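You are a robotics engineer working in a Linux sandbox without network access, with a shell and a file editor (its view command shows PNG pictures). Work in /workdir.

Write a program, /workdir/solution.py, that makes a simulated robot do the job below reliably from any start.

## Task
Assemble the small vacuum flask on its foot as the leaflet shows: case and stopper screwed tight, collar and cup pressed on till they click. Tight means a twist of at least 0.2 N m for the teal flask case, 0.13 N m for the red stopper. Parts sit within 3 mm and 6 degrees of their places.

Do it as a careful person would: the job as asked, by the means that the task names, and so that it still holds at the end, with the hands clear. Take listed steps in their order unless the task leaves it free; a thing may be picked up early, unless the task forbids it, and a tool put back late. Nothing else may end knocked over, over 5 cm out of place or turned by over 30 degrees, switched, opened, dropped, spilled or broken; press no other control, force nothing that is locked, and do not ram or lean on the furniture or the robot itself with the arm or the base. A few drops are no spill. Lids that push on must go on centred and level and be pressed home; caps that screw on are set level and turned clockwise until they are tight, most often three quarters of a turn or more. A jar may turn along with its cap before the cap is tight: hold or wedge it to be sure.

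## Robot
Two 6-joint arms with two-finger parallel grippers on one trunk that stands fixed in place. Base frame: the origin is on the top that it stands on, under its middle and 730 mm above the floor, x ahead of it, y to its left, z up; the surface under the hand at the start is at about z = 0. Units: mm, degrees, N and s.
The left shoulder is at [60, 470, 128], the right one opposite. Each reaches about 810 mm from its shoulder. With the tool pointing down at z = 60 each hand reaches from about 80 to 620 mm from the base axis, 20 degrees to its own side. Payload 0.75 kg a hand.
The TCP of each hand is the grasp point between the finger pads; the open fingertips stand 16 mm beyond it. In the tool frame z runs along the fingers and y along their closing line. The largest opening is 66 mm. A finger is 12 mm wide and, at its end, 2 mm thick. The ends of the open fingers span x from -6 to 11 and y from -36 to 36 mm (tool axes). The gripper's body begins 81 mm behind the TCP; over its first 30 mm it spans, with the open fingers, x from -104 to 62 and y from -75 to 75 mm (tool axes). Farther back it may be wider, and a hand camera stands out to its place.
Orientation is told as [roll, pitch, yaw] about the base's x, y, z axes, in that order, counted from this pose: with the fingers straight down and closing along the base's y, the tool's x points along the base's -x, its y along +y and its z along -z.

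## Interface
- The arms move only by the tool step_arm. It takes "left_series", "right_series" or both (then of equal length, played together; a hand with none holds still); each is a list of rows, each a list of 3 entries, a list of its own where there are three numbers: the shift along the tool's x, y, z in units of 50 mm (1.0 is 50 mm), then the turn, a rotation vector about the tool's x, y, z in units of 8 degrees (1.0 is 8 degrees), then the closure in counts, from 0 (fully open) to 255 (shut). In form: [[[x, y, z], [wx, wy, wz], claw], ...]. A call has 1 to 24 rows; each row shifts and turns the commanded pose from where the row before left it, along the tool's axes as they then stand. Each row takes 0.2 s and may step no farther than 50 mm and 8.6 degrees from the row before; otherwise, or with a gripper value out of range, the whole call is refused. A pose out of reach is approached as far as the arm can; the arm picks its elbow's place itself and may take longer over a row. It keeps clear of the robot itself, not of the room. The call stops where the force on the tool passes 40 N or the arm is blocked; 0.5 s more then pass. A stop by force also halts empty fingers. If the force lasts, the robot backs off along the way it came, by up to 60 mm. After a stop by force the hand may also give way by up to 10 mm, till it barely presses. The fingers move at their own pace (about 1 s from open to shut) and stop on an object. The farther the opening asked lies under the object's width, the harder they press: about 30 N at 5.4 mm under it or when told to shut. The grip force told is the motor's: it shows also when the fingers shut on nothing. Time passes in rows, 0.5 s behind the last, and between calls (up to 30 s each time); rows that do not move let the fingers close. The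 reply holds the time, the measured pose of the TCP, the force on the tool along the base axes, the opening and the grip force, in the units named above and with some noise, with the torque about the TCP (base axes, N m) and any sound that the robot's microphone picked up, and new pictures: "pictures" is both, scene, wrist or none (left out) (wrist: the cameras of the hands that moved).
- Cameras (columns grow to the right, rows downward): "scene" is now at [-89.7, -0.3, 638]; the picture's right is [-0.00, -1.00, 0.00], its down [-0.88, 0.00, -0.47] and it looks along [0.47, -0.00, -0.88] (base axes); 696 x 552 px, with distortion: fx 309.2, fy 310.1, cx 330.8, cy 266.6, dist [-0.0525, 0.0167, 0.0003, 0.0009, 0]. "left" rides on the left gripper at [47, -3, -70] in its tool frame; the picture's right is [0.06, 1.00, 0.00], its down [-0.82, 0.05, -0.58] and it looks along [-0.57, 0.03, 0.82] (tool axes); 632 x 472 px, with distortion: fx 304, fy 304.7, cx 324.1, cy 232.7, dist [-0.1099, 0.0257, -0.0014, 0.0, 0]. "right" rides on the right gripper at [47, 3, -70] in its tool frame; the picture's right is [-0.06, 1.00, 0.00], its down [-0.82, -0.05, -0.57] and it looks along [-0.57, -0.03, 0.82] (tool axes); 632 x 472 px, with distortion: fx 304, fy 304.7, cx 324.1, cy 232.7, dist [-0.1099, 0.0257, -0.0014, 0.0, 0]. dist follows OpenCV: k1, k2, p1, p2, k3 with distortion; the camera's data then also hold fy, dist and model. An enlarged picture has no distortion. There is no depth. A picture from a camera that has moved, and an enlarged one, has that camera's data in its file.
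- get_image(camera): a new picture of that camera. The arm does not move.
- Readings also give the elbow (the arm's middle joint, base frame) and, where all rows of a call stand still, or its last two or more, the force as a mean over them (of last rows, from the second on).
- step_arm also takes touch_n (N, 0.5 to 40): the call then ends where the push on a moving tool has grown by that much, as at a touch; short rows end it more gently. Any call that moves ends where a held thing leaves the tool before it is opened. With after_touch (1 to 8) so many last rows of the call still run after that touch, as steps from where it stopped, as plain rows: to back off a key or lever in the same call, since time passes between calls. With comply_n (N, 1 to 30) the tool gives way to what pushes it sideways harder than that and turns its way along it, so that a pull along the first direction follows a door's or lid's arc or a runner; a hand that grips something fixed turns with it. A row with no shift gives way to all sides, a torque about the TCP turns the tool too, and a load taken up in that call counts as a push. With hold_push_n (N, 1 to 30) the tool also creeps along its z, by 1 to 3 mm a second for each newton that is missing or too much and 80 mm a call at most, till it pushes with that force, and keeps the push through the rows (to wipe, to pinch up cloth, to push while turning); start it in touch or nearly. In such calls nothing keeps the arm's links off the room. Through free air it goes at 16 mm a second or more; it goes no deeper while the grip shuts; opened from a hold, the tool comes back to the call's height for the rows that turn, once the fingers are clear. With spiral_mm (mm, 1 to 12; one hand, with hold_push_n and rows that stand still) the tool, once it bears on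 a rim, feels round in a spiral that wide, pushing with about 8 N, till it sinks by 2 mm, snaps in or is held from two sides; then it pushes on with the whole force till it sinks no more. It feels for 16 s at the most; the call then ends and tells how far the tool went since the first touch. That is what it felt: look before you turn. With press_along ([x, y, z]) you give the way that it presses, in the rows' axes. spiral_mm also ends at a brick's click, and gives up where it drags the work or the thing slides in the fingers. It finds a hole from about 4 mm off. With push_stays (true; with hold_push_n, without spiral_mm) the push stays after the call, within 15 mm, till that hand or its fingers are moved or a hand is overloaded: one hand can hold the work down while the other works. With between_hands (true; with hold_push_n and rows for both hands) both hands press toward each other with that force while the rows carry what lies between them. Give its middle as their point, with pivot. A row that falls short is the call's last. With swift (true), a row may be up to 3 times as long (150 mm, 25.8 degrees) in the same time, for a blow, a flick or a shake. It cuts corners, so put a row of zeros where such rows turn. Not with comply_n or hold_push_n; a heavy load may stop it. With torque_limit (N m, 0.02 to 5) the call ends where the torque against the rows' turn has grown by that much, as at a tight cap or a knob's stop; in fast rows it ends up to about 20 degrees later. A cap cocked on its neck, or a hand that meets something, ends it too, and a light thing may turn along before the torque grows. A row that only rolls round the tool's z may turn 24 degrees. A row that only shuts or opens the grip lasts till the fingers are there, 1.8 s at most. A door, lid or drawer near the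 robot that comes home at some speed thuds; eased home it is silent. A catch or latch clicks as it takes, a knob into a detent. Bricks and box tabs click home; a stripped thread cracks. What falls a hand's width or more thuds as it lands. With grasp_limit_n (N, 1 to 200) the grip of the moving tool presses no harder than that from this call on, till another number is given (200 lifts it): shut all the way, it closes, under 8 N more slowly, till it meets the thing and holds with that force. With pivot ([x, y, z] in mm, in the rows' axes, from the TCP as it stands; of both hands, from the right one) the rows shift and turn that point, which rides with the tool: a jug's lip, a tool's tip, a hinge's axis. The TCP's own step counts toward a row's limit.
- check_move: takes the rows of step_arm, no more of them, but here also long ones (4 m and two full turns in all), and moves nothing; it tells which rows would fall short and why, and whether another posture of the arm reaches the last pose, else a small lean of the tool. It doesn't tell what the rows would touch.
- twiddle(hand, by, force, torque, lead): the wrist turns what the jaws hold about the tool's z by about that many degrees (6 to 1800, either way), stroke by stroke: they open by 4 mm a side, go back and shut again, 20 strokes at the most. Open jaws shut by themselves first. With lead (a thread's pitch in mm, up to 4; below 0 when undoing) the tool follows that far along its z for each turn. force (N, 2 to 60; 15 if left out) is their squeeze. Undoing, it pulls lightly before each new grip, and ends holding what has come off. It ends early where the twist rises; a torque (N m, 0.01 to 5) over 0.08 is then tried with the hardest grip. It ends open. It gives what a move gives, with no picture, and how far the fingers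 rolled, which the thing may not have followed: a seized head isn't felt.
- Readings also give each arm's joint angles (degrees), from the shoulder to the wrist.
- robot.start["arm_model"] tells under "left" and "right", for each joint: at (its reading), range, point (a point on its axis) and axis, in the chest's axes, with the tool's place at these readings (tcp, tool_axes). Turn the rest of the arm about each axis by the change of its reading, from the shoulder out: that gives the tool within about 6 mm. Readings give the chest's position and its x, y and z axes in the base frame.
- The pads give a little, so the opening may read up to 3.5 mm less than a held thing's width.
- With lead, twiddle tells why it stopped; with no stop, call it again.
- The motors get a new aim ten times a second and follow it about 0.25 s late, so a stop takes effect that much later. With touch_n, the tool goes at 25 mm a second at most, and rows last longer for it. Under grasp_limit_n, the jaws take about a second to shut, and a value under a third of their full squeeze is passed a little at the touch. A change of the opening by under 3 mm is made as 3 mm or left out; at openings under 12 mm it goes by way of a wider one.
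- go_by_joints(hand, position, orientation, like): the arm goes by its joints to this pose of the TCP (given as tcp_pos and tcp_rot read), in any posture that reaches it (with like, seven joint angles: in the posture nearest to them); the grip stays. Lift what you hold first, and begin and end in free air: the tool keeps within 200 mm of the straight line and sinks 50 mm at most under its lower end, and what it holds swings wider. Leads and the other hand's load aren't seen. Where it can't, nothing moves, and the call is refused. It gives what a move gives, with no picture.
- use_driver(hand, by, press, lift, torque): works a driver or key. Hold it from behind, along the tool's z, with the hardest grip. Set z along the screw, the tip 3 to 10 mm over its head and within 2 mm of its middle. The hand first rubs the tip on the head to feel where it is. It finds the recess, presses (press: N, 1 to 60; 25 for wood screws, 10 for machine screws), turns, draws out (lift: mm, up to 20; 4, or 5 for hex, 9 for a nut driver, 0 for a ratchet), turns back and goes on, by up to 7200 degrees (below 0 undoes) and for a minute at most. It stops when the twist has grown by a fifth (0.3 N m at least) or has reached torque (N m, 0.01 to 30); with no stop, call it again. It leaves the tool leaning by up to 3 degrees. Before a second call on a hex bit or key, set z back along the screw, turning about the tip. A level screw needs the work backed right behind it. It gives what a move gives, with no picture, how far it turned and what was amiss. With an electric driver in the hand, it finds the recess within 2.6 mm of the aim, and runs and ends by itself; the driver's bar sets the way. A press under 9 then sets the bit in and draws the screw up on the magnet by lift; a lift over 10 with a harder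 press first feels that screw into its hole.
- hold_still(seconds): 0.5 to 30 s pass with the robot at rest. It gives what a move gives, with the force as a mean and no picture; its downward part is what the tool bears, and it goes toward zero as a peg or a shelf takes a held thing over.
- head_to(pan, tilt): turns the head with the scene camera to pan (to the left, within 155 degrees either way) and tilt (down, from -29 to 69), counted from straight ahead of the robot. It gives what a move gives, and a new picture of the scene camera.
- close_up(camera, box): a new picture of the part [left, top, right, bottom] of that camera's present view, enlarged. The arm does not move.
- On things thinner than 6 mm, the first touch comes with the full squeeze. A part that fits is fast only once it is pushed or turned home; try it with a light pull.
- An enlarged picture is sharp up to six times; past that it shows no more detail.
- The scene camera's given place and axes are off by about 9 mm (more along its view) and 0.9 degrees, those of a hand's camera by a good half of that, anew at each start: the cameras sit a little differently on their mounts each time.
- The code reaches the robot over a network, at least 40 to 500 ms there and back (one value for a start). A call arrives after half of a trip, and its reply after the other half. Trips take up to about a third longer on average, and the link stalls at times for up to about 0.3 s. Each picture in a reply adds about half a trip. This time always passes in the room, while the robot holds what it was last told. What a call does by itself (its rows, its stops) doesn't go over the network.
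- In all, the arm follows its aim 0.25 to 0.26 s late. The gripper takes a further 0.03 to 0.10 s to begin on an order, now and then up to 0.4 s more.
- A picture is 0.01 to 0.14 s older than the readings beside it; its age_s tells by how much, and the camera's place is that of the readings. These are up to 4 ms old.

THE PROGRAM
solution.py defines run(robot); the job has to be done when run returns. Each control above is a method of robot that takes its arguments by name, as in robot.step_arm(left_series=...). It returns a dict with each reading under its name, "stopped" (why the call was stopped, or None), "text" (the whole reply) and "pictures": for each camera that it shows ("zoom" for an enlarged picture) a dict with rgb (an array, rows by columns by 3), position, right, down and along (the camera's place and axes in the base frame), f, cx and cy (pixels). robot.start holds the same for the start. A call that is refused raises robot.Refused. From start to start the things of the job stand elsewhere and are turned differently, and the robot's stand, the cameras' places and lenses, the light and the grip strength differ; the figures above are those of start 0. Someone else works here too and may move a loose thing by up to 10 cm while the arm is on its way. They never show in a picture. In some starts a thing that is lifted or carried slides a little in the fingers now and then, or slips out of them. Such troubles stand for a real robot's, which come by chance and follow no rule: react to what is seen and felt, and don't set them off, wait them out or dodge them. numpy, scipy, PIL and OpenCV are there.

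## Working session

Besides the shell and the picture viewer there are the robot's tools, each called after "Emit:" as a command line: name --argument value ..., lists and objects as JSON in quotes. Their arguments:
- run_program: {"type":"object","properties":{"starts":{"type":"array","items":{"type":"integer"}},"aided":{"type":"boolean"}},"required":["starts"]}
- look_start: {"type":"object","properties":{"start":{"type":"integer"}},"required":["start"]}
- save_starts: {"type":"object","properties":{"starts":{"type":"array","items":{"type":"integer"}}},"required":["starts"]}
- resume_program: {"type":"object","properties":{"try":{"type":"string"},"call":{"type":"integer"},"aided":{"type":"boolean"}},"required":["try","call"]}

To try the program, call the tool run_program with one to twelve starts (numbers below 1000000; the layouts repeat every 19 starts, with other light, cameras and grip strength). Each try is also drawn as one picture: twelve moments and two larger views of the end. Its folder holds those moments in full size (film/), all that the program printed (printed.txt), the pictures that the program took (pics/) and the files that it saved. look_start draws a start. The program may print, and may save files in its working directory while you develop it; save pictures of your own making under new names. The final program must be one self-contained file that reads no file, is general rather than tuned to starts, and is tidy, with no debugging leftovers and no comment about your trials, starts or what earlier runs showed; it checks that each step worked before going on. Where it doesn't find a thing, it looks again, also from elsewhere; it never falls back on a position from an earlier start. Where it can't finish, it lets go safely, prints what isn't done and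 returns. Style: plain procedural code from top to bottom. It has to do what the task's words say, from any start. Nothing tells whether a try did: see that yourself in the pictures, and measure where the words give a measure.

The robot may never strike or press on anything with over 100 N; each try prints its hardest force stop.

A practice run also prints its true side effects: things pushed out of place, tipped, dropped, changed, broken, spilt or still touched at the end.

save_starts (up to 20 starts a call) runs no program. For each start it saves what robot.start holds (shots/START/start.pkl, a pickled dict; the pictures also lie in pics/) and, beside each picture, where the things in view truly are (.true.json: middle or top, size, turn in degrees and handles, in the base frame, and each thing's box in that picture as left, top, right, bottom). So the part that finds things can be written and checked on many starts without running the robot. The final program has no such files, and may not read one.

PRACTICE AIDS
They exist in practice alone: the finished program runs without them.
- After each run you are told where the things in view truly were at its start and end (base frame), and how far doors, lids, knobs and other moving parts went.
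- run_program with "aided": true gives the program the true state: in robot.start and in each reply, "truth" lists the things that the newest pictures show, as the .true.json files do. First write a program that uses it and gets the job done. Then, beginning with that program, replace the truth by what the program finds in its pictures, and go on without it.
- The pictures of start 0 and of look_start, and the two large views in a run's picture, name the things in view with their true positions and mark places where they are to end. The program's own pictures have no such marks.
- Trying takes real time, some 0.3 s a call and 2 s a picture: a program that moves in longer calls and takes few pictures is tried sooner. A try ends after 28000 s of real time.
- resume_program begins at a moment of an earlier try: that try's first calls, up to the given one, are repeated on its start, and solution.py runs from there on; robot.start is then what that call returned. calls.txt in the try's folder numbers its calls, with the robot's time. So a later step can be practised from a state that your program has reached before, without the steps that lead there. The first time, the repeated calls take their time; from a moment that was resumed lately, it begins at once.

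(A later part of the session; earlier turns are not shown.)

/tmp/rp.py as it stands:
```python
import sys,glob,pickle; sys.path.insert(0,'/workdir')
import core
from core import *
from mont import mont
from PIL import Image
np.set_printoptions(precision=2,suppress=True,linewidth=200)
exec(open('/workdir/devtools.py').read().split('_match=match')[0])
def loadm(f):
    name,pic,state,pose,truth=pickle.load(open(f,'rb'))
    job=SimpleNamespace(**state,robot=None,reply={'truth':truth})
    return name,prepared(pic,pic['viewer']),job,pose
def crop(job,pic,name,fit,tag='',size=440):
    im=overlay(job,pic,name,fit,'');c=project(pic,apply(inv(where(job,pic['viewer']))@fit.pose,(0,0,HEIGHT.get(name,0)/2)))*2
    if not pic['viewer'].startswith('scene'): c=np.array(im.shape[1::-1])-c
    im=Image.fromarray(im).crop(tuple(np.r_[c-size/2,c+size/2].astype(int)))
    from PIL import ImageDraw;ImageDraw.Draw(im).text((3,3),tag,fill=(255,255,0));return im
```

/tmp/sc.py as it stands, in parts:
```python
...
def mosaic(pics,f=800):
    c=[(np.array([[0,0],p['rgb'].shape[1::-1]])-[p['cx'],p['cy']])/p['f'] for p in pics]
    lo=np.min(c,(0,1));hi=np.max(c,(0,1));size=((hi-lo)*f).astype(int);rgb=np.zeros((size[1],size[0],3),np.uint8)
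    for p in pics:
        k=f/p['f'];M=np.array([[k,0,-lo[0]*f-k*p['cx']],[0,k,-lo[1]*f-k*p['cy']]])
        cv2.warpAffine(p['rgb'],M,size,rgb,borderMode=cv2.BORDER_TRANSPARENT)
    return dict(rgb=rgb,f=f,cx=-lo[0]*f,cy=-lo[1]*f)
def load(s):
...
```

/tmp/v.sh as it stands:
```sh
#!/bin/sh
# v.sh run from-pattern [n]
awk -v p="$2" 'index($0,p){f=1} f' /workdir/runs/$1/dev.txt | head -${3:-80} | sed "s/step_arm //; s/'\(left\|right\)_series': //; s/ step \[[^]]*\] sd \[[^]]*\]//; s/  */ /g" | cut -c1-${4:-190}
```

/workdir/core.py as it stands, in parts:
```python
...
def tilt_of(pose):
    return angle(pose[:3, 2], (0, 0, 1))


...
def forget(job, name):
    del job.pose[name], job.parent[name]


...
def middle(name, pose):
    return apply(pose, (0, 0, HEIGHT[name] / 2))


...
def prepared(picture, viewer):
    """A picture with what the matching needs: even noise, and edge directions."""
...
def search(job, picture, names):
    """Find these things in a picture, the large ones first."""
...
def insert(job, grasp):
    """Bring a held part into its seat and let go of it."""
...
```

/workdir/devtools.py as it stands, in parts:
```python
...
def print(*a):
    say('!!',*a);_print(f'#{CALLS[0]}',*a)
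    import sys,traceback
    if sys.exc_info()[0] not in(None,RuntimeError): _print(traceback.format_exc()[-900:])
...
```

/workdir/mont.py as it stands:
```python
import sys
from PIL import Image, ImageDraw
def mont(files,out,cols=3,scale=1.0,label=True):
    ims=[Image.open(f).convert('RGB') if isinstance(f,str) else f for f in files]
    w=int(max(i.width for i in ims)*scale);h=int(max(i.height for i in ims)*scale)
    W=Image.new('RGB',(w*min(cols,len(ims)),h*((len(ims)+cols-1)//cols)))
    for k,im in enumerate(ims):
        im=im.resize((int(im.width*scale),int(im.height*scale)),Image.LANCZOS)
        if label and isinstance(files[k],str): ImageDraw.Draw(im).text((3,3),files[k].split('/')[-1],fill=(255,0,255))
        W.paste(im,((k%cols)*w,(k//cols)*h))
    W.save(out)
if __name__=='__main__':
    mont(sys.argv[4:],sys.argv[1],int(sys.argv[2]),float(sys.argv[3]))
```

```bash
cd /workdir; for s in 7 8; do grep  "TURN\|SEATED\|!!" runs/032_start$s/dev.txt | cut -c1-200; done
```

```text
SEATED cushion 0 True [1.  0.3 0.6] 0.1 ([301.0, 31.0, 27.0], 0)
SEATED liner 0 True [ 0.   0.5 -0.2] 0.2 ([301.0, 31.0, 99.0], 0)
SEATED ring 0 True [-0.2  0.1  1.1] 0.3 ([301.0, 31.0, 152.0], 0)
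SEATED seal 0 True [-0.7  0.2  1. ] 0.5 ([300.0, 31.0, 172.0], 0)
SEATED case 8 True [0.1 0.3 8. ] 0.3 ([306.0, 40.0, 113.0], 0)
   TURN False j6 -139.7 T [0.23, 0.05, 0.04] [('stopper', 15.0, -67.0), ('collar', 11.0, 93.0), ('case', 111.0, -63.0), ('foot', 16.0, -92.0)]
   TURN False j6 -139.8 T [0.08, -0.04, 0.05] [('stopper', 15.0, -67.0), ('collar', 11.0, 93.0), ('case', 108.0, 3.0), ('foot', 15.0, -92.0)]
   TURN False j6 -139.3 T [-0.02, 0.19, 0.08] [('stopper', 15.0, -67.0), ('collar', 11.0, 93.0), ('case', 106.0, 61.0), ('foot', 16.0, -92.0)]
   TURN True j6 -36.5 T [0.09, 0.01, -0.04] [('stopper', 15.0, -67.0), ('collar', 11.0, 93.0), ('case', 106.0, -122.0), ('foot', 16.0, -91.0)]
   TURN True j6 -37.9 T [0.09, 0.02, 0.06] [('stopper', 15.0, -67.0), ('collar', 11.0, 93.0), ('case', 105.0, -123.0), ('foot', 16.0, -92.0)]
SEATED case 0 True [-0.   0.   0.4] 0.2 ([306.0, 40.0, 105.0], 0)
SEATED collar 1.3 True [-0.4 -0.   1.7] 0.4 ([300.0, 30.0, 194.0], 0)
SEATED collar 0 True [-0.  -0.1  0.5] 0.6 ([300.0, 30.0, 193.0], 0)
SEATED stopper 10 True [-0.  -0.4  9.7] 0.1 ([300.0, 30.0, 212.0], 0)
   TURN False j6 -139.8 T [-0.17, -0.15, 0.07] [('stopper', 209.0, -97.0), ('collar', 193.0, 103.0), ('case', 105.0, -123.0), ('foot', 15.0, -92.0)]
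   TURN False j6 -139.0 T [-0.26, -0.08, 0.0] [('stopper', 207.0, -35.0), ('collar', 193.0, 103.0), ('case', 105.0, -122.0), ('foot', 15.0, -91.0)]
   TURN False j6 -139.3 T [0.14, 0.14, 0.04] [('stopper', 204.0, 25.0), ('collar', 193.0, 104.0), ('case', 105.0, -122.0), ('foot', 15.0, -91.0)]
   TURN True j6 -22.3 T [0.16, 0.12, -0.16] [('stopper', 203.0, -157.0), ('collar', 193.0, 104.0), ('case', 105.0, -122.0), ('foot', 15.0, -91.0)]
   TURN True j6 -22.5 T [0.11, 0.0, 0.06] [('stopper', 203.0, -157.0), ('collar', 193.0, 104.0), ('case', 105.0, -122.0), ('foot', 16.0, -91.0)]
SEATED stopper 0 True [-0.1  0.3  0.5] 0.6 ([300.0, 30.0, 203.0], 0)
SEATED cup 1.5 True [0.2 0.1 1.8] 0.3 ([300.0, 30.0, 195.0], 0)
SEATED cup 0 True [-0.   0.1  1.5] 0.9 ([300.0, 30.0, 194.0], 0)
!! The flask is assembled.
SEATED cushion 0 True [0.2 0.1 1. ] 0.2 ([300.0, -70.0, 27.0], 0)
SEATED liner 0 True [-0.2  0.5  0.6] 0.2 ([300.0, -68.0, 99.0], 0)
SEATED ring 0 True [-0.7 -0.1  1.7] 0.2 ([300.0, -69.0, 152.0], 1)
SEATED seal 0 True [-0.3 -0.6  0.9] 0.4 ([300.0, -69.0, 172.0], 0)
SEATED case 8 True [-0.3 -0.3  8.1] 0.1 ([289.0, -73.0, 113.0], 0)
   TURN False j6 138.9 T [-0.29, 0.23, 0.07] [('stopper', 15.0, -171.0), ('collar', 11.0, 167.0), ('case', 110.0, 74.0), ('foot', 15.0, -92.0)]
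   TURN False j6 139.4 T [-0.03, 0.0, 0.03] [('stopper', 15.0, -171.0), ('collar', 11.0, 167.0), ('case', 109.0, 131.0), ('foot', 16.0, -92.0)]
   TURN False j6 140.0 T [-0.24, 0.1, 0.05] [('stopper', 15.0, -171.0), ('collar', 11.0, 167.0), ('case', 106.0, -168.0), ('foot', 16.0, -92.0)]
   TURN True j6 17.3 T [0.1, -0.07, -0.05] [('stopper', 15.0, -171.0), ('collar', 11.0, 167.0), ('case', 105.0, 15.0), ('foot', 16.0, -92.0)]
   TURN True j6 18.4 T [0.25, -0.16, -0.03] [('stopper', 15.0, -171.0), ('collar', 11.0, 167.0), ('case', 105.0, 14.0), ('foot', 16.0, -92.0)]
SEATED case 0 True [ 0.1 -0.4  0.6] 0.0 ([289.0, -73.0, 105.0], 0)
SEATED collar 1.3 True [0.3 0.2 2.4] 0.2 ([300.0, -70.0, 194.0], 0)
SEATED collar 0 True [0.3 0.3 0.8] 0.5 ([300.0, -70.0, 193.0], 0)
SEATED stopper 10 True [-0.1  0.1  9.7] 0.3 ([300.0, -70.0, 212.0], 0)
   TURN False j6 139.8 T [-0.04, 0.16, 0.06] [('stopper', 211.0, -160.0), ('collar', 194.0, -173.0), ('case', 105.0, 15.0), ('foot', 16.0, -90.0)]
   TURN False j6 139.8 T [-0.27, 0.22, 0.02] [('stopper', 208.0, -100.0), ('collar', 194.0, -173.0), ('case', 105.0, 16.0), ('foot', 16.0, -90.0)]
   TURN False j6 139.2 T [-0.11, 0.06, 0.07] [('stopper', 206.0, -39.0), ('collar', 194.0, -173.0), ('case', 105.0, 16.0), ('foot', 16.0, -90.0)]
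   TURN True j6 22.6 T [0.03, -0.02, -0.21] [('stopper', 205.0, 138.0), ('collar', 195.0, -174.0), ('case', 106.0, 16.0), ('foot', 16.0, -90.0)]
   TURN True j6 23.2 T [0.09, -0.09, -0.05] [('stopper', 205.0, 138.0), ('collar', 195.0, -174.0), ('case', 105.0, 16.0), ('foot', 16.0, -90.0)]
SEATED stopper 0 True [ 0.3 -0.6  1.3] 0.7 ([300.0, -70.0, 204.0], 0)
!! Trouble: the cup is not where it was.
!! Trouble: the cup is not where it was.
SEATED cup 1.5 True [0.2 0.3 1.7] 0.2 ([301.0, -70.0, 195.0], 0)
SEATED cup 0 True [0.2 0.1 1.5] 0.6 ([300.0, -70.0, 194.0], 0)
!! The flask is assembled.
```

```bash
cd /workdir; /tmp/v.sh 032_start8 "> press_home collar" 26 200 | tail -20; /tmp/v.sh 032_start8 "> hold_collar" 100 200 | grep -v "share"
```

```text
 #358 544.2s r {3} at [293.8 -73.2 244.9] F [2.7, 5.1, 2.4] open 36.0 grip 0.1 
 #359 545.0s r {1} at [293.8 -73.3 246.9] F [2.4, 3.7, 1.4] open 36.0 grip 0.0 
 #360 545.8s r {1} at [293.2 -74.2 250.8] F [0.0, -0.4, -2.9] open 36.0 grip 0.0 
 114@361 right collar share 0.94 n 282 surprise 0.4 est-true [-6.26 -3.96 1.85] tilt 0.4/0
 #362 547.8s r {3} at [293.8 -75. 227.9] F [2.8, 5.5, 2.3] open 36.0 grip 0.0 
 #363 548.6s r {1} at [294.1 -75.1 227.7] F [0.4, 1.8, 1.4] open 36.0 grip 0.1 
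 #364 549.3s r {1} at [294.6 -74.8 226.9] F [-1.1, -1.7, -0.7] open 36.0 grip 0.1 
 #365 550.1s r {1} at [294. -74.5 226.4] F [-1.9, -4.3, -2.3] open 36.0 grip 0.1 
 #366 552.7s r {10, 'hold_push_n': 8, 'press_along': [0.004711360369757164, 0.00015499453950112662, 0.9999888894683575]} at [294.2 -74. 222.1] F [0.5, -0.6, 5.4] open 36.0 grip 0.1 
 #367 555.2s r {10, 'hold_push_n': 16, 'press_along': [0.004711360369757164, 0.00015499453950112662, 0.9999888894683575]} at [294.6 -72.6 221.5] F [0.9, 0.8, 17.1] open 36.0 grip 0.0 
 #368 557.8s r {10, 'hold_push_n': 23, 'press_along': [0.004711360369757164, 0.00015499453950112662, 0.9999888894683575]} at [294.4 -72.8 220.9] F [0.2, 1.0, 22.6] open 36.0 grip 0.1 heard: snap
 #369 558.6s go_by_joints r {} at [294.4 -73. 221.7] F [-0.2, -2.0, 5.1] open 36.0 grip 0.1 
 #370 559.5s r {2} at [294. -73.8 234.6] F [-3.3, -3.1, -2.2] open 36.0 grip 0.1 
 #371 560.7s r {2} at [294.6 -73.4 236.2] F [-1.4, -1.7, -0.2] open 59.9 grip 0.1 
 #372 562.3s r {5} at [293.1 -76.1 283.2] F [-2.7, -4.7, -2.4] open 59.9 grip 0.1 
> inspect right collar 0
 115@373 right foot share 0.86 n 175 surprise 0.9 est-true [-6.67 -3.96 -3.5 ] tilt 0.1/0
 116@373 right collar share 0.87 n 290 surprise 1.2 est-true [-6.34 -3.68 1.62] tilt 0.5/0
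SEATED collar 0 True [0.3 0.3 0.8] 0.5 ([300.0, -70.0, 193.0], 0)
< inspect None cpu 0.2
> hold_collar left
> from_beside left collar 11
< from_beside part=collar tilt=-90 opening=66 back=55 cost=0.9 hand=left turn=70 cpu 0.1
 #409 610.1s l {2} at [245.5 471.3 281.4] F [-0.8, 0.3, -0.3] open 66.1 grip 0.1 
 #410 614.5s l {19} at [314.9 -14.8 193.5] F [-1.5, 2.5, 0.4] open 66.1 grip 0.0 
 #412 616.5s l {3} at [307.3 -32.8 192.2] F [-2.4, 2.8, 0.6] open 66.1 grip 0.1 
 #414 618.8s l {4} at [295.5 -64.1 193.1] F [-2.4, 2.9, 0.4] open 66.1 grip 0.1 
 #415 619.5s l {1} at [296.5 -65.3 192.4] F [-1.4, 0.4, 0.5] open 66.1 grip 0.2 
 #416 620.4s l {1} at [293.8 -64.9 189. ] F [0.2, -1.5, 0.1] open 66.1 grip 0.1 
 #417 621.2s l {1} at [293.2 -64.5 188.2] F [-2.0, 1.0, -0.7] open 66.1 grip 0.1 
 #418 621.9s l {1} at [294.3 -65.3 190.9] F [-1.7, 0.4, -1.6] open 66.1 grip 0.0 
 #419 623.7s l {2, 'grasp_limit_n': 20} at [295.7 -65.4 193. ] F [-0.6, 0.0, -0.3] open 47.7 grip 18.2 
< hold_collar None cpu 0.4
 #420 624.9s r {2} at [ 249.9 -470.1 278.3] F [2.1, 0.1, 0.4] open 50.6 grip 0.1 
 #421 628.8s r {16} at [291.3 -74.2 281.9] F [-2.8, -3.2, -3.1] open 50.6 grip 0.0 
 #423 630.9s r {3} at [293.8 -71.8 255. ] F [2.5, 5.3, 1.8] open 50.6 grip 0.1 
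 #424 631.8s r {1} at [293.9 -72.9 256.7] F [1.8, 4.0, 0.9] open 50.6 grip 0.0 
 #426 633.6s r {2} at [293.3 -74. 237.4] F [2.0, 5.2, 1.7] open 50.6 grip 0.0 
 #427 634.4s r {1} at [293.8 -74.3 236.7] F [3.0, 4.5, 2.1] open 50.6 grip 0.1 
 #428 635.1s r {1} at [293.5 -73.7 234.1] F [2.3, 3.9, 1.5] open 50.6 grip 0.0 
 #429 635.9s r {1} at [293.1 -73.7 239.6] F [-0.9, -2.5, -1.6] open 50.6 grip 0.1 
 #430 636.6s r {1} at [293.2 -73.3 235.7] F [-1.3, -2.0, 0.5] open 50.6 grip 0.1 
 #431 641.6s r {22} at [292.8 -73.6 233. ] F [0.2, -0.6, -0.1] open 50.6 grip 0.1 
 #433 643.4s r {1} at [292.9 -72.3 238.1] F [-3.7, -4.0, -2.2] open 50.6 grip 0.1 
 #434 644.1s r {1} at [294.2 -73.2 236.9] F [1.1, 1.7, 2.2] open 50.6 grip 0.1 
 #435 645.5s r {2, 'grasp_limit_n': 22} at [294.5 -72.6 233.6] F [0.9, 0.8, 0.6] open 36.4 grip 21.6 
 #436 650.0s r {20, 'hold_push_n': 3, 'torque_limit': 0.22} at [295.1 -74.2 232.3] F [0.4, -0.7, 6.8] open 36.4 grip 21.8 heard: pop
 #437 654.6s r {20, 'hold_push_n': 3, 'torque_limit': 0.22} at [293.6 -73.3 231.9] F [0.5, 1.7, 7.0] open 36.4 grip 22.6 
 #438 659.2s r {20, 'hold_push_n': 3, 'torque_limit': 0.22} at [292.9 -72.5 231. ] F [0.5, 1.4, 7.2] open 36.4 grip 22.2 
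 TURN False j6 139.8 T [-0.04, 0.16, 0.06] [('stopper', 211.0, -160.0), ('collar', 194.0, -173.0), ('case', 105.0, 15.0), ('foot', 16.0, -90.0)]
 #439 660.0s go_by_joints r {} at [293.2 -72.2 230.8] F [0.7, 1.5, 4.2] open 36.4 grip 21.9 
 #440 661.1s r {2} at [293.2 -72.2 230.9] F [1.2, 1.7, 1.2] open 50.2 grip 0.1 
 #441 666.5s r {24} at [293.2 -72.7 231.5] F [-0.3, -0.5, -1.0] open 50.2 grip 0.0 
 #442 670.3s r {16} at [293.4 -73. 232.7] F [-2.0, -2.0, -0.4] open 50.2 grip 0.1 
 #444 672.0s r {1} at [293.7 -73.5 239.3] F [-2.3, -4.5, -2.6] open 50.2 grip 0.1 
 #445 672.8s r {1} at [293.8 -73. 237.7] F [-2.5, -3.9, -2.3] open 50.2 grip 0.1 
 #446 674.1s r {2, 'grasp_limit_n': 22} at [294.6 -73.1 238.2] F [-3.7, -5.7, 0.4] open 36.7 grip 19.3 
 #447 678.7s r {20, 'hold_push_n': 3, 'torque_limit': 0.22} at [294.8 -72.7 234. ] F [-2.0, -2.9, 3.2] open 36.7 grip 19.8 
 #448 683.2s r {20, 'hold_push_n': 3, 'torque_limit': 0.22} at [294.3 -72.4 233.2] F [-1.9, -2.6, 2.3] open 36.7 grip 19.9 
 #449 687.8s r {20, 'hold_push_n': 3, 'torque_limit': 0.22} at [294.7 -71.7 231.7] F [1.0, 1.2, 15.2] open 36.7 grip 19.6 
 TURN False j6 139.8 T [-0.27, 0.22, 0.02] [('stopper', 208.0, -100.0), ('collar', 194.0, -173.0), ('case', 105.0, 16.0), ('foot', 16.0, -90.0)]
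 #450 688.6s go_by_joints r {} at [294.4 -71.9 232. ] F [1.0, 0.9, 3.9] open 36.7 grip 19.4 
 #451 689.8s r {2} at [294.5 -71.9 232.1] F [0.2, 0.5, 1.3] open 50.8 grip 0.1 
 #452 695.1s r {24} at [294.8 -72. 234.2] F [1.0, 2.3, 1.2] open 50.8 grip 0.1 
 #453 699.1s r {17} at [294.9 -72.1 233.9] F [0.7, 1.8, 0.1] open 50.8 grip 0.1 
 #455 700.8s r {1} at [294.1 -73.3 237.6] F [-2.4, -4.4, -2.7] open 50.8 grip 0.1 
 #456 701.6s r {1} at [294. -73.4 235.9] F [-2.9, -3.0, -2.6] open 50.8 grip 0.1 
 #457 703.0s r {2, 'grasp_limit_n': 22} at [295. -72.8 235.8] F [0.8, 0.4, 3.6] open 36.5 grip 19.6 
 #458 707.5s r {20, 'hold_push_n': 3, 'torque_limit': 0.22} at [295.3 -73.1 232.4] F [0.3, -1.0, 5.1] open 36.5 grip 20.0 
 #459 712.1s r {20, 'hold_push_n': 3, 'torque_limit': 0.22} at [295.3 -72. 230.5] F [-2.4, -1.3, 3.6] open 36.5 grip 20.3 
 #460 716.6s r {20, 'hold_push_n': 3, 'torque_limit': 0.22} at [294.8 -71.3 229.3] F [0.4, 1.9, 8.0] open 36.5 grip 19.6 
 TURN False j6 139.2 T [-0.11, 0.06, 0.07] [('stopper', 206.0, -39.0), ('collar', 194.0, -173.0), ('case', 105.0, 16.0), ('foot', 16.0, -90.0)]
 #461 717.4s go_by_joints r {} at [294.8 -71.3 229.4] F [0.1, -0.4, 3.4] open 36.5 grip 19.9 
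 #462 718.6s r {2} at [294.9 -71.3 229.5] F [-0.1, 0.9, 0.7] open 50.6 grip 0.0 
 #463 724.0s r {24} at [295.4 -70.8 231.1] F [-0.2, -0.1, -0.1] open 50.6 grip 0.1 
 #464 727.7s r {16} at [295.2 -70.6 230.7] F [0.3, 2.5, 1.8] open 50.6 grip 0.0 
 #466 729.5s r {1} at [295.6 -73.1 232.6] F [0.2, 0.2, -0.5] open 50.6 grip 0.1 
 #467 731.0s r {2, 'grasp_limit_n': 22} at [294.9 -73.1 234.3] F [0.4, 2.2, 0.1] open 36.4 grip 22.3 
 #468 735.6s r {20, 'hold_push_n': 3, 'torque_limit': 0.22} at [295. -73.5 231.4] F [-0.2, -0.4, 1.4] open 36.4 grip 22.1 
 #469 740.5s r {20, 'hold_push_n': 3, 'torque_limit': 0.22} at [294.2 -72.8 229.3] F [-0.4, -1.9, 0.5] open 36.4 grip 22.2 stopped in row 18 (right hand): the torque grew by the amount asked; the comm
 TURN True j6 22.6 T [0.03, -0.02, -0.21] [('stopper', 205.0, 138.0), ('collar', 195.0, -174.0), ('case', 106.0, 16.0), ('foot', 16.0, -90.0)]
 #470 741.9s r {20, 'hold_push_n': 3, 'torque_limit': 0.22} at [293.9 -72.8 228.9] F [-1.1, -2.0, 0.0] open 36.4 grip 20.9 stopped in row 5 (right hand): the torque grew by the amount asked; the comma
 TURN True j6 23.2 T [0.09, -0.09, -0.05] [('stopper', 205.0, 138.0), ('collar', 195.0, -174.0), ('case', 105.0, 16.0), ('foot', 16.0, -90.0)]
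 #471 742.6s go_by_joints r {} at [293.8 -72.9 229.3] F [0.6, -0.2, 0.7] open 36.4 grip 22.1 
 #472 743.8s r {2} at [293.9 -72.9 229.5] F [-1.7, -0.4, 0.2] open 50.2 grip 0.1 
 #473 744.8s r {2} at [293.9 -72.8 229.7] F [-0.7, -0.5, -1.2] open 50.2 grip 0.1 
 #474 746.3s r {5} at [292.5 -75.1 276.2] F [-2.7, -4.0, -2.5] open 50.2 grip 0.2 
 #475 747.5s l {2} at [296.9 -63.9 195.7] F [-1.7, 1.2, 0.1] open 65.7 grip 0.1 
 #476 749.0s l {5} at [314.3 -21.1 187.8] F [2.8, -3.6, -1.2] open 65.7 grip 0.0 
> inspect right stopper 0
SEATED stopper 0 True [ 0.3 -0.6 1.3] 0.7 ([300.0, -70.0, 204.0], 0)
< inspect None cpu 0.2
< tighten None cpu 2.1
< mount None cpu 5.5
 #478 754.4s l {19} at [252.9 469. 280.3] F [1.7, -0.3, 1.3] open 65.7 grip 0.1 
 #479 758.5s r {17} at [ 252.1 -468.6 280.4] F [2.4, 0.3, 1.5] open 50.2 grip 0.1 
> survey
< survey None cpu 0.2
> mount cup
> way_to_seat cup
< way_to_seat part=cup tilt=10 width=59 shut=0 opening=66 back=75 cost=0.3 hand=right turn=70 cpu 0.9
> pick
 #484 761.1s r {2} at [ 251.7 -469. 280.2] F [1.9, -0.8, -0.6] open 66.1 grip 0.1 
 #485 764.9s r {16} at [ 446.7 -111.6 113.6] F [-3.0, -2.7, -0.5] open 66.1 grip 0.1 
!! Trouble: the cup is not where it was.
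```

```bash
cd /workdir; for r in 028_start1 028_start2 028_start3 031_start0 032_start4 032_start6 032_start7 032_start8; do echo $r; grep "way_to_seat part=seal" runs/$r/dev.txt | cut -c1-120; /tmp/v.sh $r "seal -1 1.2" 12 120 | awk '{print} /^< lower/{exit}'; done
```

```text
028_start1
> lower left seal -1 1.2
 #187 321.2s l {1} at seat+[ 0.5 -0.8 9.4] 0.6deg F [1.3, -2.9, 1.5] open 9.0 grip 16.1 
 #188 322.1s l {1} at seat+[ 0.8 -1.4 6.2] 0.8deg F [2.7, -3.5, 1.4] open 9.0 grip 15.5 
 #189 323.1s l {1} at seat+[-0.7 0.1 4. ] 0.5deg F [2.1, -4.1, 2.6] open 9.0 grip 15.6 
 #190 324.0s l {1} at seat+[-1.2 0.1 3.4] 0.4deg F [1.6, -4.5, 4.1] open 9.0 grip 15.9 
 #191 324.9s l {1} at seat+[-1. -0.6 3.3] 0.7deg F [2.4, -4.1, 4.8] open 9.0 grip 15.6 
< lower 3.2722642794314254 cpu 0.0
028_start2
> lower left seal -1 1.2
 #190 338.9s l {1} at seat+[ 0.2 -0.4 6.3] 0.2deg F [-0.2, -0.9, 0.9] open 8.2 grip 18.8 
 #191 339.9s l {1} at seat+[ 0.9 -2.2 5. ] 0.5deg F [1.3, -2.1, 7.3] open 8.2 grip 19.2 
 #192 340.9s l {1} at seat+[ 0.2 -0.5 4.4] 0.4deg F [-0.1, -0.5, 7.7] open 8.2 grip 18.9 
 #193 342.1s l {1} at seat+[ 0.7 -1.1 4.4] 0.5deg F [1.0, -2.2, 12.0] open 8.1 grip 18.9 
< lower 4.448607390785526 cpu 0.0
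028_start3
> lower left seal -1 1.2
 #179 314.2s l {1} at seat+[ 0.1 -0. 6.8] 0.0deg F [2.9, -4.7, 0.6] open 7.8 grip 21.0 
 #180 315.1s l {1} at seat+[ 0.5 -0.8 4.7] 0.1deg F [2.3, -4.3, 0.7] open 7.8 grip 21.4 
 #181 316.0s l {1} at seat+[ 0.2 -0.4 4.5] 0.5deg F [2.5, -4.8, 4.3] open 7.8 grip 21.9 
 #182 317.1s l {1} at seat+[ 0.6 -0.9 4.4] 0.9deg F [2.4, -4.1, 5.9] open 7.8 grip 21.6 
< lower 4.361441545787841 cpu 0.0
031_start0
< way_to_seat part=seal tilt=-40 width=9 shut=0 opening=27 back=42.5 cost=2.4 hand=left turn=50 cpu 0.9
> lower left seal -1 1.2
 #200 352.2s l {1} at seat+[-0. -0.4 4.5] 0.8deg F [0.0, 1.1, 1.5] open 11.6 grip 9.1 
 #201 353.1s l {1} at seat+[ 1.3 -1.3 0.6] 0.9deg F [1.4, -0.9, 2.3] open 11.6 grip 9.9 
 #202 354.1s l {1} at seat+[ 0.1 -2.7 0.6] 0.7deg F [0.4, 0.0, 7.9] open 11.2 grip 9.2 
 #203 355.1s l {1} at seat+[ 0.2 -3.3 0.7] 0.7deg F [0.4, -0.4, 9.8] open 11.2 grip 9.2 
< lower 0.7247256474977348 cpu 0.0
032_start4
< way_to_seat part=seal tilt=20 width=9 shut=0 opening=27 back=42.5 cost=1.7 hand=left turn=210 cpu 2.1
> lower left seal -1 1.2
 #194 321.7s l {1} at seat+[-0.3 -0.6 6.1] 0.2deg F [0.8, -1.9, 5.2] open 8.6 grip 17.1 
 #195 322.6s l {1} at seat+[ 0.5 -1.8 5.7] 0.6deg F [1.1, -1.2, 10.3] open 8.6 grip 17.5 
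< lower 5.679582132385093 cpu 0.0
032_start6
< way_to_seat part=seal tilt=10 width=9 shut=0 opening=27 back=42.5 cost=1.1 hand=left turn=260 cpu 2.0
> lower left seal -1 1.2
 #199 300.0s l {1} at seat+[ 0.8 -1.2 6.3] 0.2deg F [2.8, -2.2, 10.1] open 8.1 grip 20.8 
< lower 6.273042926373023 cpu 0.0
032_start7
< way_to_seat part=seal tilt=10 width=9 shut=0 opening=27 back=42.5 cost=0.9 hand=left turn=330 cpu 2.7
> lower left seal -1 1.2
 #204 330.3s l {1} at seat+[ 0.1 -0.1 7.5] 1.1deg F [3.2, -3.5, 1.4] open 7.9 grip 19.9 
 #205 331.2s l {1} at seat+[0.1 0.2 5.1] 1.1deg F [2.4, -5.8, 3.2] open 7.9 grip 20.1 
 #206 332.1s l {1} at seat+[-0.2 0.5 5.2] 1.4deg F [2.2, -4.4, 3.9] open 7.9 grip 19.9 
 #207 333.0s l {1} at seat+[0.1 0.1 5.2] 1.7deg F [2.4, -4.6, 5.2] open 7.9 grip 20.2 
< lower 5.187756658009647 cpu 0.0
032_start8
< way_to_seat part=seal tilt=10 width=9 shut=0 opening=27 back=42.5 cost=1.5 hand=right turn=110 cpu 1.6
> lower right seal -1 1.2
 #181 273.9s r {1} at seat+[-0.3 -0.8 4.5] 0.4deg F [1.2, 2.0, 0.8] open 8.5 grip 16.3 
 #182 274.7s r {1} at seat+[ 0.1 -0.6 3. ] 0.4deg F [0.4, 2.9, 0.7] open 8.5 grip 16.1 
 #183 275.4s r {1} at seat+[0.8 0.4 0.5] 0.7deg F [0.5, 1.8, 8.7] open 8.5 grip 16.8 
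 #184 276.2s r {1} at seat+[1. 1.1 0.5] 0.9deg F [0.6, 2.2, 9.9] open 8.5 grip 16.0 
< lower 0.4628626462445027 cpu 0.0
```

```bash
cd /workdir; grep -h -o "heard: [a-z, ]*" runs/0[23]*/dev.txt | sort | uniq -c; /tmp/v.sh 032_start8 "#485" 34 200; cd runs/032_start8; ls m1[3-4]*cup*.jpg | head -5
```

```text
      1 heard: pop
     10 heard: snap
      3 heard: thud
 #485 764.9s r {16} at [ 446.7 -111.6 113.6] F [-3.0, -2.7, -0.5] open 66.1 grip 0.1 
 145@486 right cup share 0.17 n 252 surprise 3.4 est-true [ 42.76 -33.49 0.28] tilt 0.2/0
!! Trouble: the cup is not where it was.
 #487 769.8s r {17} at [ 253. -469.1 277.6] F [2.1, 0.5, 0.8] open 66.1 grip 0.0 
> survey
< survey None cpu 2.2
> mount cup
> way_to_seat cup
< way_to_seat None cpu 0.0
> way_to_table cup
> way_to_seat cup
< way_to_seat part=cup tilt=30 width=59 shut=0 opening=66 back=75 cost=1.4 hand=left turn=230 cpu 1.4
< way_to_table ['part=cup tilt=60 width=59.0 shut=0 opening=66 back=74.5 cost=1.3 hand=left turn=0', '[280. 240. 0.] axis [0. 0. 1.]'] cpu 4.6
> pick
 #492 777.8s l {2} at [250.1 471.1 280. ] F [1.8, 0.5, 0.5] open 65.7 grip 0.1 
 #493 780.8s l {12} at [569.6 486.2 100.8] F [-7.3, 1.8, 4.0] open 65.5 grip 0.0 
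 146@494 left cup share 0.27 n 182 surprise 3.8 est-true [133.85 600.17 2.15] tilt 104.9/0
!! Trouble: the cup is not where it was.
 #495 784.9s l {13} at [252.7 469.1 282.4] F [2.1, -0.7, 2.5] open 65.7 grip 0.1 
> survey
< survey None cpu 2.1
> hunt cup
 #500 788.3s l {2} at [251.4 468.6 281.6] F [2.4, -1.5, 2.2] open 65.7 grip 0.1 
 #501 791.3s l {12} at [306.4 165.1 233.2] F [-0.5, 2.7, -1.1] open 65.7 grip 0.1 
 #503 795.2s l {12} at [251.6 467.4 281.4] F [1.7, -0.7, 1.0] open 65.7 grip 0.1 
< hunt None cpu 0.2
> mount cup
> way_to_seat cup
< way_to_seat part=cup tilt=30 width=59 shut=0 opening=66 back=75 cost=1.6 hand=right turn=120 cpu 0.8
> pick
 #504 796.9s r {2} at [ 249.2 -469.8 277. ] F [0.4, 0.2, 0.3] open 66.1 grip 0.0 
 #505 801.1s r {18} at [ 429. -104.5 102.9] F [-2.5, -2.0, -0.1] open 66.1 grip 0.1 
 147@506 right cup share 0.82 n 247 surprise 1.6 est-true [-6.91 -4.38 0.91] tilt 0.2/0
 #507 803.2s r {3} at [419.4 -94.9 78.5] F [4.5, 2.7, -0.3] open 66.1 grip 0.1 
m145_cup.jpg
m146_cup.jpg
m147_cup.jpg
m148_cup.jpg
m149_cup.jpg
```

```bash
cd /workdir/runs/032_start8; python3 ../../mont.py /tmp/a.png 2 0.5 m145_cup.jpg m146_cup.jpg film/*_10* 2>&1 | tail -1; ls film pics | head -30; ls pics | tail -40 | head -30
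```

```text
FileNotFoundError: [Errno 2] No such file or directory: 'film/*_10*'
film:
00_0s.png
01_37s.png
02_64s.png
03_111s.png
04_154s.png
05_214s.png
06_268s.png
07_373s.png
08_518s.png
09_679s.png
10_754s.png
11_878s.png

pics:
000_left.json
000_left.png
000_right.json
000_right.png
000_scene.json
000_scene.png
001_scene.json
001_scene.png
007_zoom.json
007_zoom.png
008_zoom.json
008_zoom.png
009_zoom.json
009_zoom.png
010_zoom.json
544_left.json
544_left.png
546_zoom.json
546_zoom.png
547_zoom.json
547_zoom.png
548_zoom.json
548_zoom.png
549_zoom.json
549_zoom.png
552_left.json
552_left.png
557_right.json
557_right.png
560_right.json
560_right.png
568_right.json
568_right.png
570_right.json
570_right.png
572_right.json
572_right.png
577_right.json
577_right.png
600_right.json
600_right.png
604_right.json
604_right.png
607_right.json
607_right.png
```

```bash
cd /workdir/runs/032_start8; python3 ../../mont.py /tmp/a.png 3 0.45 pics/546_zoom.png pics/547_zoom.png m145_cup.jpg pics/548_zoom.png pics/549_zoom.png m146_cup.jpg; ls state*|tail -4; cat ../../mont.py
```

```text
state483.pkl
state491.pkl
state499.pkl
state569.pkl
import sys
from PIL import Image, ImageDraw
def mont(files,out,cols=3,scale=1.0,label=True):
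    ims=[Image.open(f).convert('RGB') if isinstance(f,str) else f for f in files]
    w=int(max(i.width for i in ims)*scale);h=int(max(i.height for i in ims)*scale)
    W=Image.new('RGB',(w*min(cols,len(ims)),h*((len(ims)+cols-1)//cols)))
    for k,im in enumerate(ims):
        im=im.resize((int(im.width*scale),int(im.height*scale)),Image.LANCZOS)
        if label and isinstance(files[k],str): ImageDraw.Draw(im).text((3,3),files[k].split('/')[-1],fill=(255,0,255))
        W.paste(im,((k%cols)*w,(k//cols)*h))
    W.save(out)
if __name__=='__main__':
    mont(sys.argv[4:],sys.argv[1],int(sys.argv[2]),float(sys.argv[3]))
```

View /tmp/a.png

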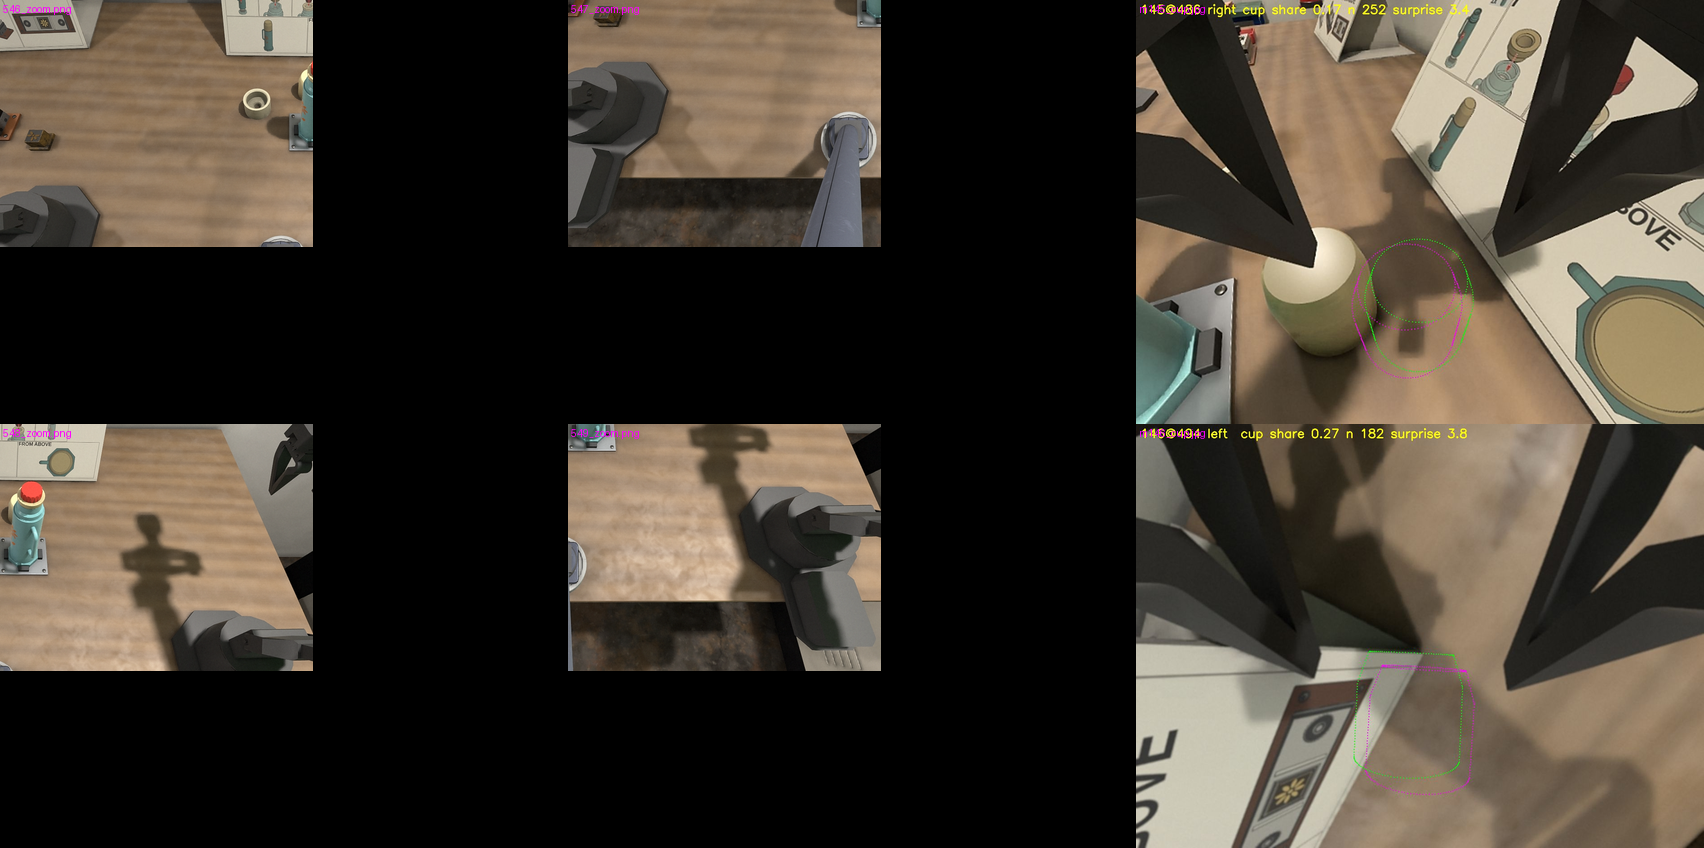

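```bash
cd /workdir; cat /tmp/t6.py /tmp/sc.py; ls runs/0[23]*/s[0-9]*.pkl | wc -l
```

```text
import sys; sys.path.insert(0,'/tmp')
from sc import *
import time,core
_m=core.match;rec=[];_b=core.best_overlap;last=[0]
def b2(*a):
    r=_b(*a);last[0]=r[0];return r
def m2(job,pic,n):
    f=_m(job,pic,n);rec.append((n,f.share,middle(n,f.pose),f.pose[:3,2],last[0]));return f
core.match=m2;core.best_overlap=b2
for s in range(19,38):
    job,pics,T=load(s);pic=prepared(mosaic(pics[1:],750),'scene camera');t=time.time();rec.clear()
    search(job,pic,list(COLOUR));T['stand']=frame((62,129,0))@T['foot']
    d={n:middle(n,where(job,n))-middle(n,T[n]) for n in job.pose if n in T};m=np.median(list(d.values()),0)
    bad={n:(np.round(d[n]-m),round(angle(where(job,n)[:3,2],T[n][:3,2]))) for n in d if norm(d[n]-m)>8 or angle(where(job,n)[:3,2],T[n][:3,2])>3}
    wrong={};right={}
    for n,sh,c,a,o in rec:
        D=wrong if norm(c-middle(n,T[n])-m)>15 or angle(a,T[n][:3,2])>10 else right
        D[n]=max(D.get(n,(0,0)),(round(float(o),2),round(float(sh),2)))
    print(s,[n for n in T if n not in d],bad,m[:2].round(),round(time.time()-t,1),'minov',min((v,k) for k,v in right.items()),{k:(right.get(k),v) for k,v in wrong.items() if k in LONG or v[1]>.5})
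import sys,glob,pickle; sys.path.insert(0,'/workdir')
from core import *
from mont import mont
from PIL import Image
np.set_printoptions(precision=2,suppress=True,linewidth=170)
TRUE={'cushion':'black liner cushion','liner':'silvered glass liner','ring':'orange shoulder ring','seal':'white mouth seal','case':'teal flask case','collar':'cream pouring collar','stopper':'red stopper','cup':'cream cup','foot':'flask foot'}
def true_pose(n,t):
    c=np.array(t['centre'],float)
    if t['tilt']==0: return frame((c[0],c[1],0))
    R=frame(turn=(0,0,t['yaw']))@frame(turn=(90,0,0));c[2]=RADIUS[n]
    if n=='case': c+=10*R[:3,0]
    return frame(c)@R@frame((0,0,-HEIGHT[n]/2))
def mosaic(pics,f=800):
    c=[(np.array([[0,0],p['rgb'].shape[1::-1]])-[p['cx'],p['cy']])/p['f'] for p in pics]
    lo=np.min(c,(0,1));hi=np.max(c,(0,1));size=((hi-lo)*f).astype(int);rgb=np.zeros((size[1],size[0],3),np.uint8)
    for p in pics:
        k=f/p['f'];M=np.array([[k,0,-lo[0]*f-k*p['cx']],[0,k,-lo[1]*f-k*p['cy']]])
        cv2.warpAffine(p['rgb'],M,size,rgb,borderMode=cv2.BORDER_TRANSPARENT)
    return dict(rgb=rgb,f=f,cx=-lo[0]*f,cy=-lo[1]*f)
def load(s):
    d=glob.glob(f'/workdir/runs/01[01]_start{s}')[0];pics,tr=pickle.load(open(d+'/scene.pkl','rb'))
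    T={n:true_pose(n,t) for n in TRUE for t in tr if t['name']==TRUE[n]}
    st=pickle.load(open(f'/workdir/shots/{s-19}/start.pkl','rb'))
    import json
    for t in json.load(open(f'/workdir/shots/{s-19}/pics/000_scene.true.json'))['things']:
        if t['name']=='flask foot': T['foot']=frame((t['centre'][0],t['centre'][1],0))
    job=new_job(SimpleNamespace(start=st))
    for h in HANDS: job.joints[h]=joints_for(h,frame((250,SHOULDER[h][1],280))@DOWN)
    put(job,'scene camera',None,camera_pose(pics[0]),[7,7,10,1,1,1])
    return job,pics,T
if __name__=='__main__':
    C={};out=[]
    for s in range(19,38):
        job,pics,T=load(s);pic=prepared(mosaic(pics[1:]),'scene camera')
        if 'foot' not in T: print('nofoot',s);continue
        for n in T: put(job,n,None,T[n],[.3,.3,.3,.2,.2,.2])
        put(job,'stand',None,frame((70,130,0))@T['foot'],[10,10,.1,.1,.1,.1])
        r={}
        for n in('foot','ring','cup','stopper','seal','cushion','collar','case','liner','stand'):
            f=match(job,pic,n);r[n]=round(float(f.share),2)
            if f.share>.5 and f.surprise<6: absorb(job,f)
        print(s,list(r.values()),(where(job,'stand')-T['foot'])[:2,3],round(pic['grain'],2))
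        L=np.log(cv2.GaussianBlur(pic['rgb'],(0,0),1).astype(np.float32)+6);F=np.dstack([L[...,0]-L[...,1],L[...,2]-L[...,1],L[...,1]])
        tab=np.median(F[pic['rgb'].sum(2)>0],0);C.setdefault('table',[]).append([tab]*3)
        for n in job.pose:
            if n not in PROFILE: continue
            sec=np.array(PROFILE[n],float);r0={'foot':10,'stand':27.5,'cushion':15,'ring':20,'seal':15,'collar':19,'stopper':10,'cup':18,'case':20,'liner':12}[n]
            a=np.random.rand(300)*6.3;z=np.random.rand(300)*120+20 if HEIGHT[n]>100 else HEIGHT[n]-1-np.random.rand(300)*{'cup':50,'stand':30}.get(n,2)
            px=project(pic,apply(inv(where(job,'scene camera'))@where(job,n),np.c_[r0*np.cos(a),r0*np.sin(a),z+0*a])).round().astype(int)
            px=np.clip(px,0,np.array(F.shape[1::-1])-1)
            C.setdefault(n,[]).append(np.percentile(F[px[:,1],px[:,0]]-tab,[10,50,90],axis=0))
        out.append(Image.fromarray(pic['rgb']))
    for n,v in C.items(): v=np.array(v);print(n,'p10',v[:,0].min(0),'med',v[:,1].min(0),v[:,1].mean(0),v[:,1].max(0),'p90',v[:,2].max(0))
    mont([out[i] for i in(2,5,8,9,12,14)],'/tmp/a.png',3,.5)
49
```

```bash
cd /workdir; cat > /tmp/t8.py <<'E'
import sys; sys.path.insert(0,'/tmp')
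from sc import *
import core,json
exec(open('/tmp/rp.py').read())
_m=core.match;rec=[];_b=core.best_overlap;last=[0]
def b2(*a):
    r=_b(*a);last[0]=r[0];return r
def m2(job,pic,n):
    f=_m(job,pic,n);rec.append((n,round(float(f.share),2),round(float(last[0]),2),f.count,middle(n,f.pose).round(),round(tilt_of(f.pose))));return f
core.match=m2;core.best_overlap=b2
def loadpic(f):
    p=json.load(open(f+'.json'));p['rgb']=np.array(Image.open(f+'.png').convert('RGB'));return p
if __name__=='__main__':
    pic=prepared(mosaic([loadpic(f'runs/032_start8/pics/{k}_zoom') for k in range(546,550)],750),'scene camera')
    job=SimpleNamespace(**pickle.load(open('runs/032_start8/state491.pkl','rb')),robot=None,reply={});forget(job,'cup')
    search(job,pic,['cup']);print(sorted(rec,key=lambda r:-r[1]-r[2])[:6])
    for f in sorted(glob.glob('runs/0[23]*/s[0-9]*.pkl')):
        names,pic,job,_=loadm(f);rec.clear();search(job,pic,names)
        for n in names:
            b=sorted([r for r in rec if r[0]==n],key=lambda r:-r[1]-r[2]);far=[r for r in b if b and norm(r[4]-b[0][4])>40]
            print(f[5:],b[:1],far[:1])
E
python3 /tmp/t8.py 2>&1 | sed 's/array//g' | cut -c1-200; python3 /tmp/t6.py | sed 's/{.*}.*minov/ /' | cut -c1-150
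```

```text
[('cup', 0.42, 0.61, 372, ([ -42., -282.,   29.]), 90), ('cup', 0.36, 0.62, 374, ([ -41., -270.,   29.]), 90), ('cup', 0.25, 0.6, 272, ([ -41., -273.,   29.]), 0), ('cup', 0.25, 0.6, 272, ([ -41., -27
Traceback (most recent call last):
  File "/tmp/t8.py", line 18, in <module>
    names,pic,job,_=loadm(f);rec.clear();search(job,pic,names)
                                         ~~~~~~^^^^^^^^^^^^^^^
  File "/workdir/core.py", line 862, in search
    find(job, picture, coloured, name, RESTS[name])
    ~~~~^^^^^^^^^^^^^^^^^^^^^^^^^^^^^^^^^^^^^^^^^^^
  File "/workdir/core.py", line 836, in find
    score += 0.08 * pose[:3, 2] @ job.upset[name]
                                  ~~~~~~~~~^^^^^^
TypeError: 'set' object is not subscriptable
19 []   ((0.78, 0.96), 'case') {'case': ((0.78, 0.96), (0.73, 0.67)), 'liner': ((0.91, 0.74), (0.83, 0.44))}
20 []   ((0.81, 0.74), 'liner') {'case': ((0.89, 0.96), (0.85, 0.72)), 'liner': ((0.81, 0.74), (0.74, 0.47))}
21 []   ((0.78, 0.74), 'cup') {'case': ((0.89, 0.82), (0.85, 0.41)), 'liner': ((0.9, 0.52), (0.83, 0.28))}
22 []   ((0.84, 0.77), 'cup') {'case': ((0.92, 0.67), (0.87, 0.51)), 'liner': ((0.88, 0.76), (0.81, 0.47))}
23 []   ((0.76, 0.94), 'case') {'case': ((0.76, 0.94), (0.72, 0.71)), 'liner': ((0.9, 0.76), (0.81, 0.49))}
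24 []   ((0.73, 0.76), 'collar') {'case': ((0.89, 0.74), (0.84, 0.51)), 'liner': ((0.87, 0.83), (0.77, 0.67))}
25 []   ((0.83, 0.69), 'collar') {'case': ((0.88, 0.82), (0.84, 0.62)), 'liner': ((0.89, 0.67), (0.82, 0.55))}
26 []   ((0.86, 0.65), 'liner') {'case': ((0.88, 0.81), (0.82, 0.46)), 'liner': ((0.86, 0.65), (0.79, 0.36))}
27 []   ((0.78, 0.81), 'liner') {'case': ((0.93, 0.93), (0.89, 0.56)), 'liner': ((0.78, 0.81), (0.77, 0.52))}
28 []   ((0.76, 0.74), 'collar') {'case': (None, (0.81, 0.72)), 'liner': ((0.84, 0.79), (0.77, 0.54))}
29 []   ((0.7, 0.74), 'seal') {'case': ((0.74, 0.96), (0.69, 0.46)), 'liner': ((0.87, 0.81), (0.8, 0.45))}
30 []   ((0.85, 0.65), 'stand') {'case': (None, (0.82, 0.85)), 'liner': ((0.89, 0.69), (0.8, 0.53))}
31 []   ((0.68, 0.7), 'cup') {'case': ((0.78, 0.93), (0.75, 0.52)), 'liner': ((0.86, 0.65), (0.79, 0.23))}
32 []   ((0.85, 0.78), 'foot') {'case': (None, (0.81, 0.78)), 'liner': ((0.92, 0.66), (0.81, 0.63))}
33 []   ((0.68, 0.72), 'cup') {'case': (None, (0.81, 0.81)), 'liner': ((0.87, 0.78), (0.76, 0.53))}
34 []   ((0.81, 0.83), 'case') {'case': ((0.81, 0.83), (0.77, 0.49)), 'liner': ((0.86, 0.61), (0.77, 0.42))}
35 []   ((0.86, 0.77), 'collar') {'case': ((0.9, 0.92), (0.85, 0.5)), 'liner': ((0.95, 0.63), (0.84, 0.46))}
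36 []   ((0.8, 0.95), 'case') {'case': ((0.8, 0.95), (0.75, 0.72)), 'liner': ((0.92, 0.37), (0.83, 0.43))}
37 []   ((0.78, 0.7), 'cup') {'case': (None, (0.86, 0.76)), 'liner': ((0.92, 0.67), (0.84, 0.49))}
```

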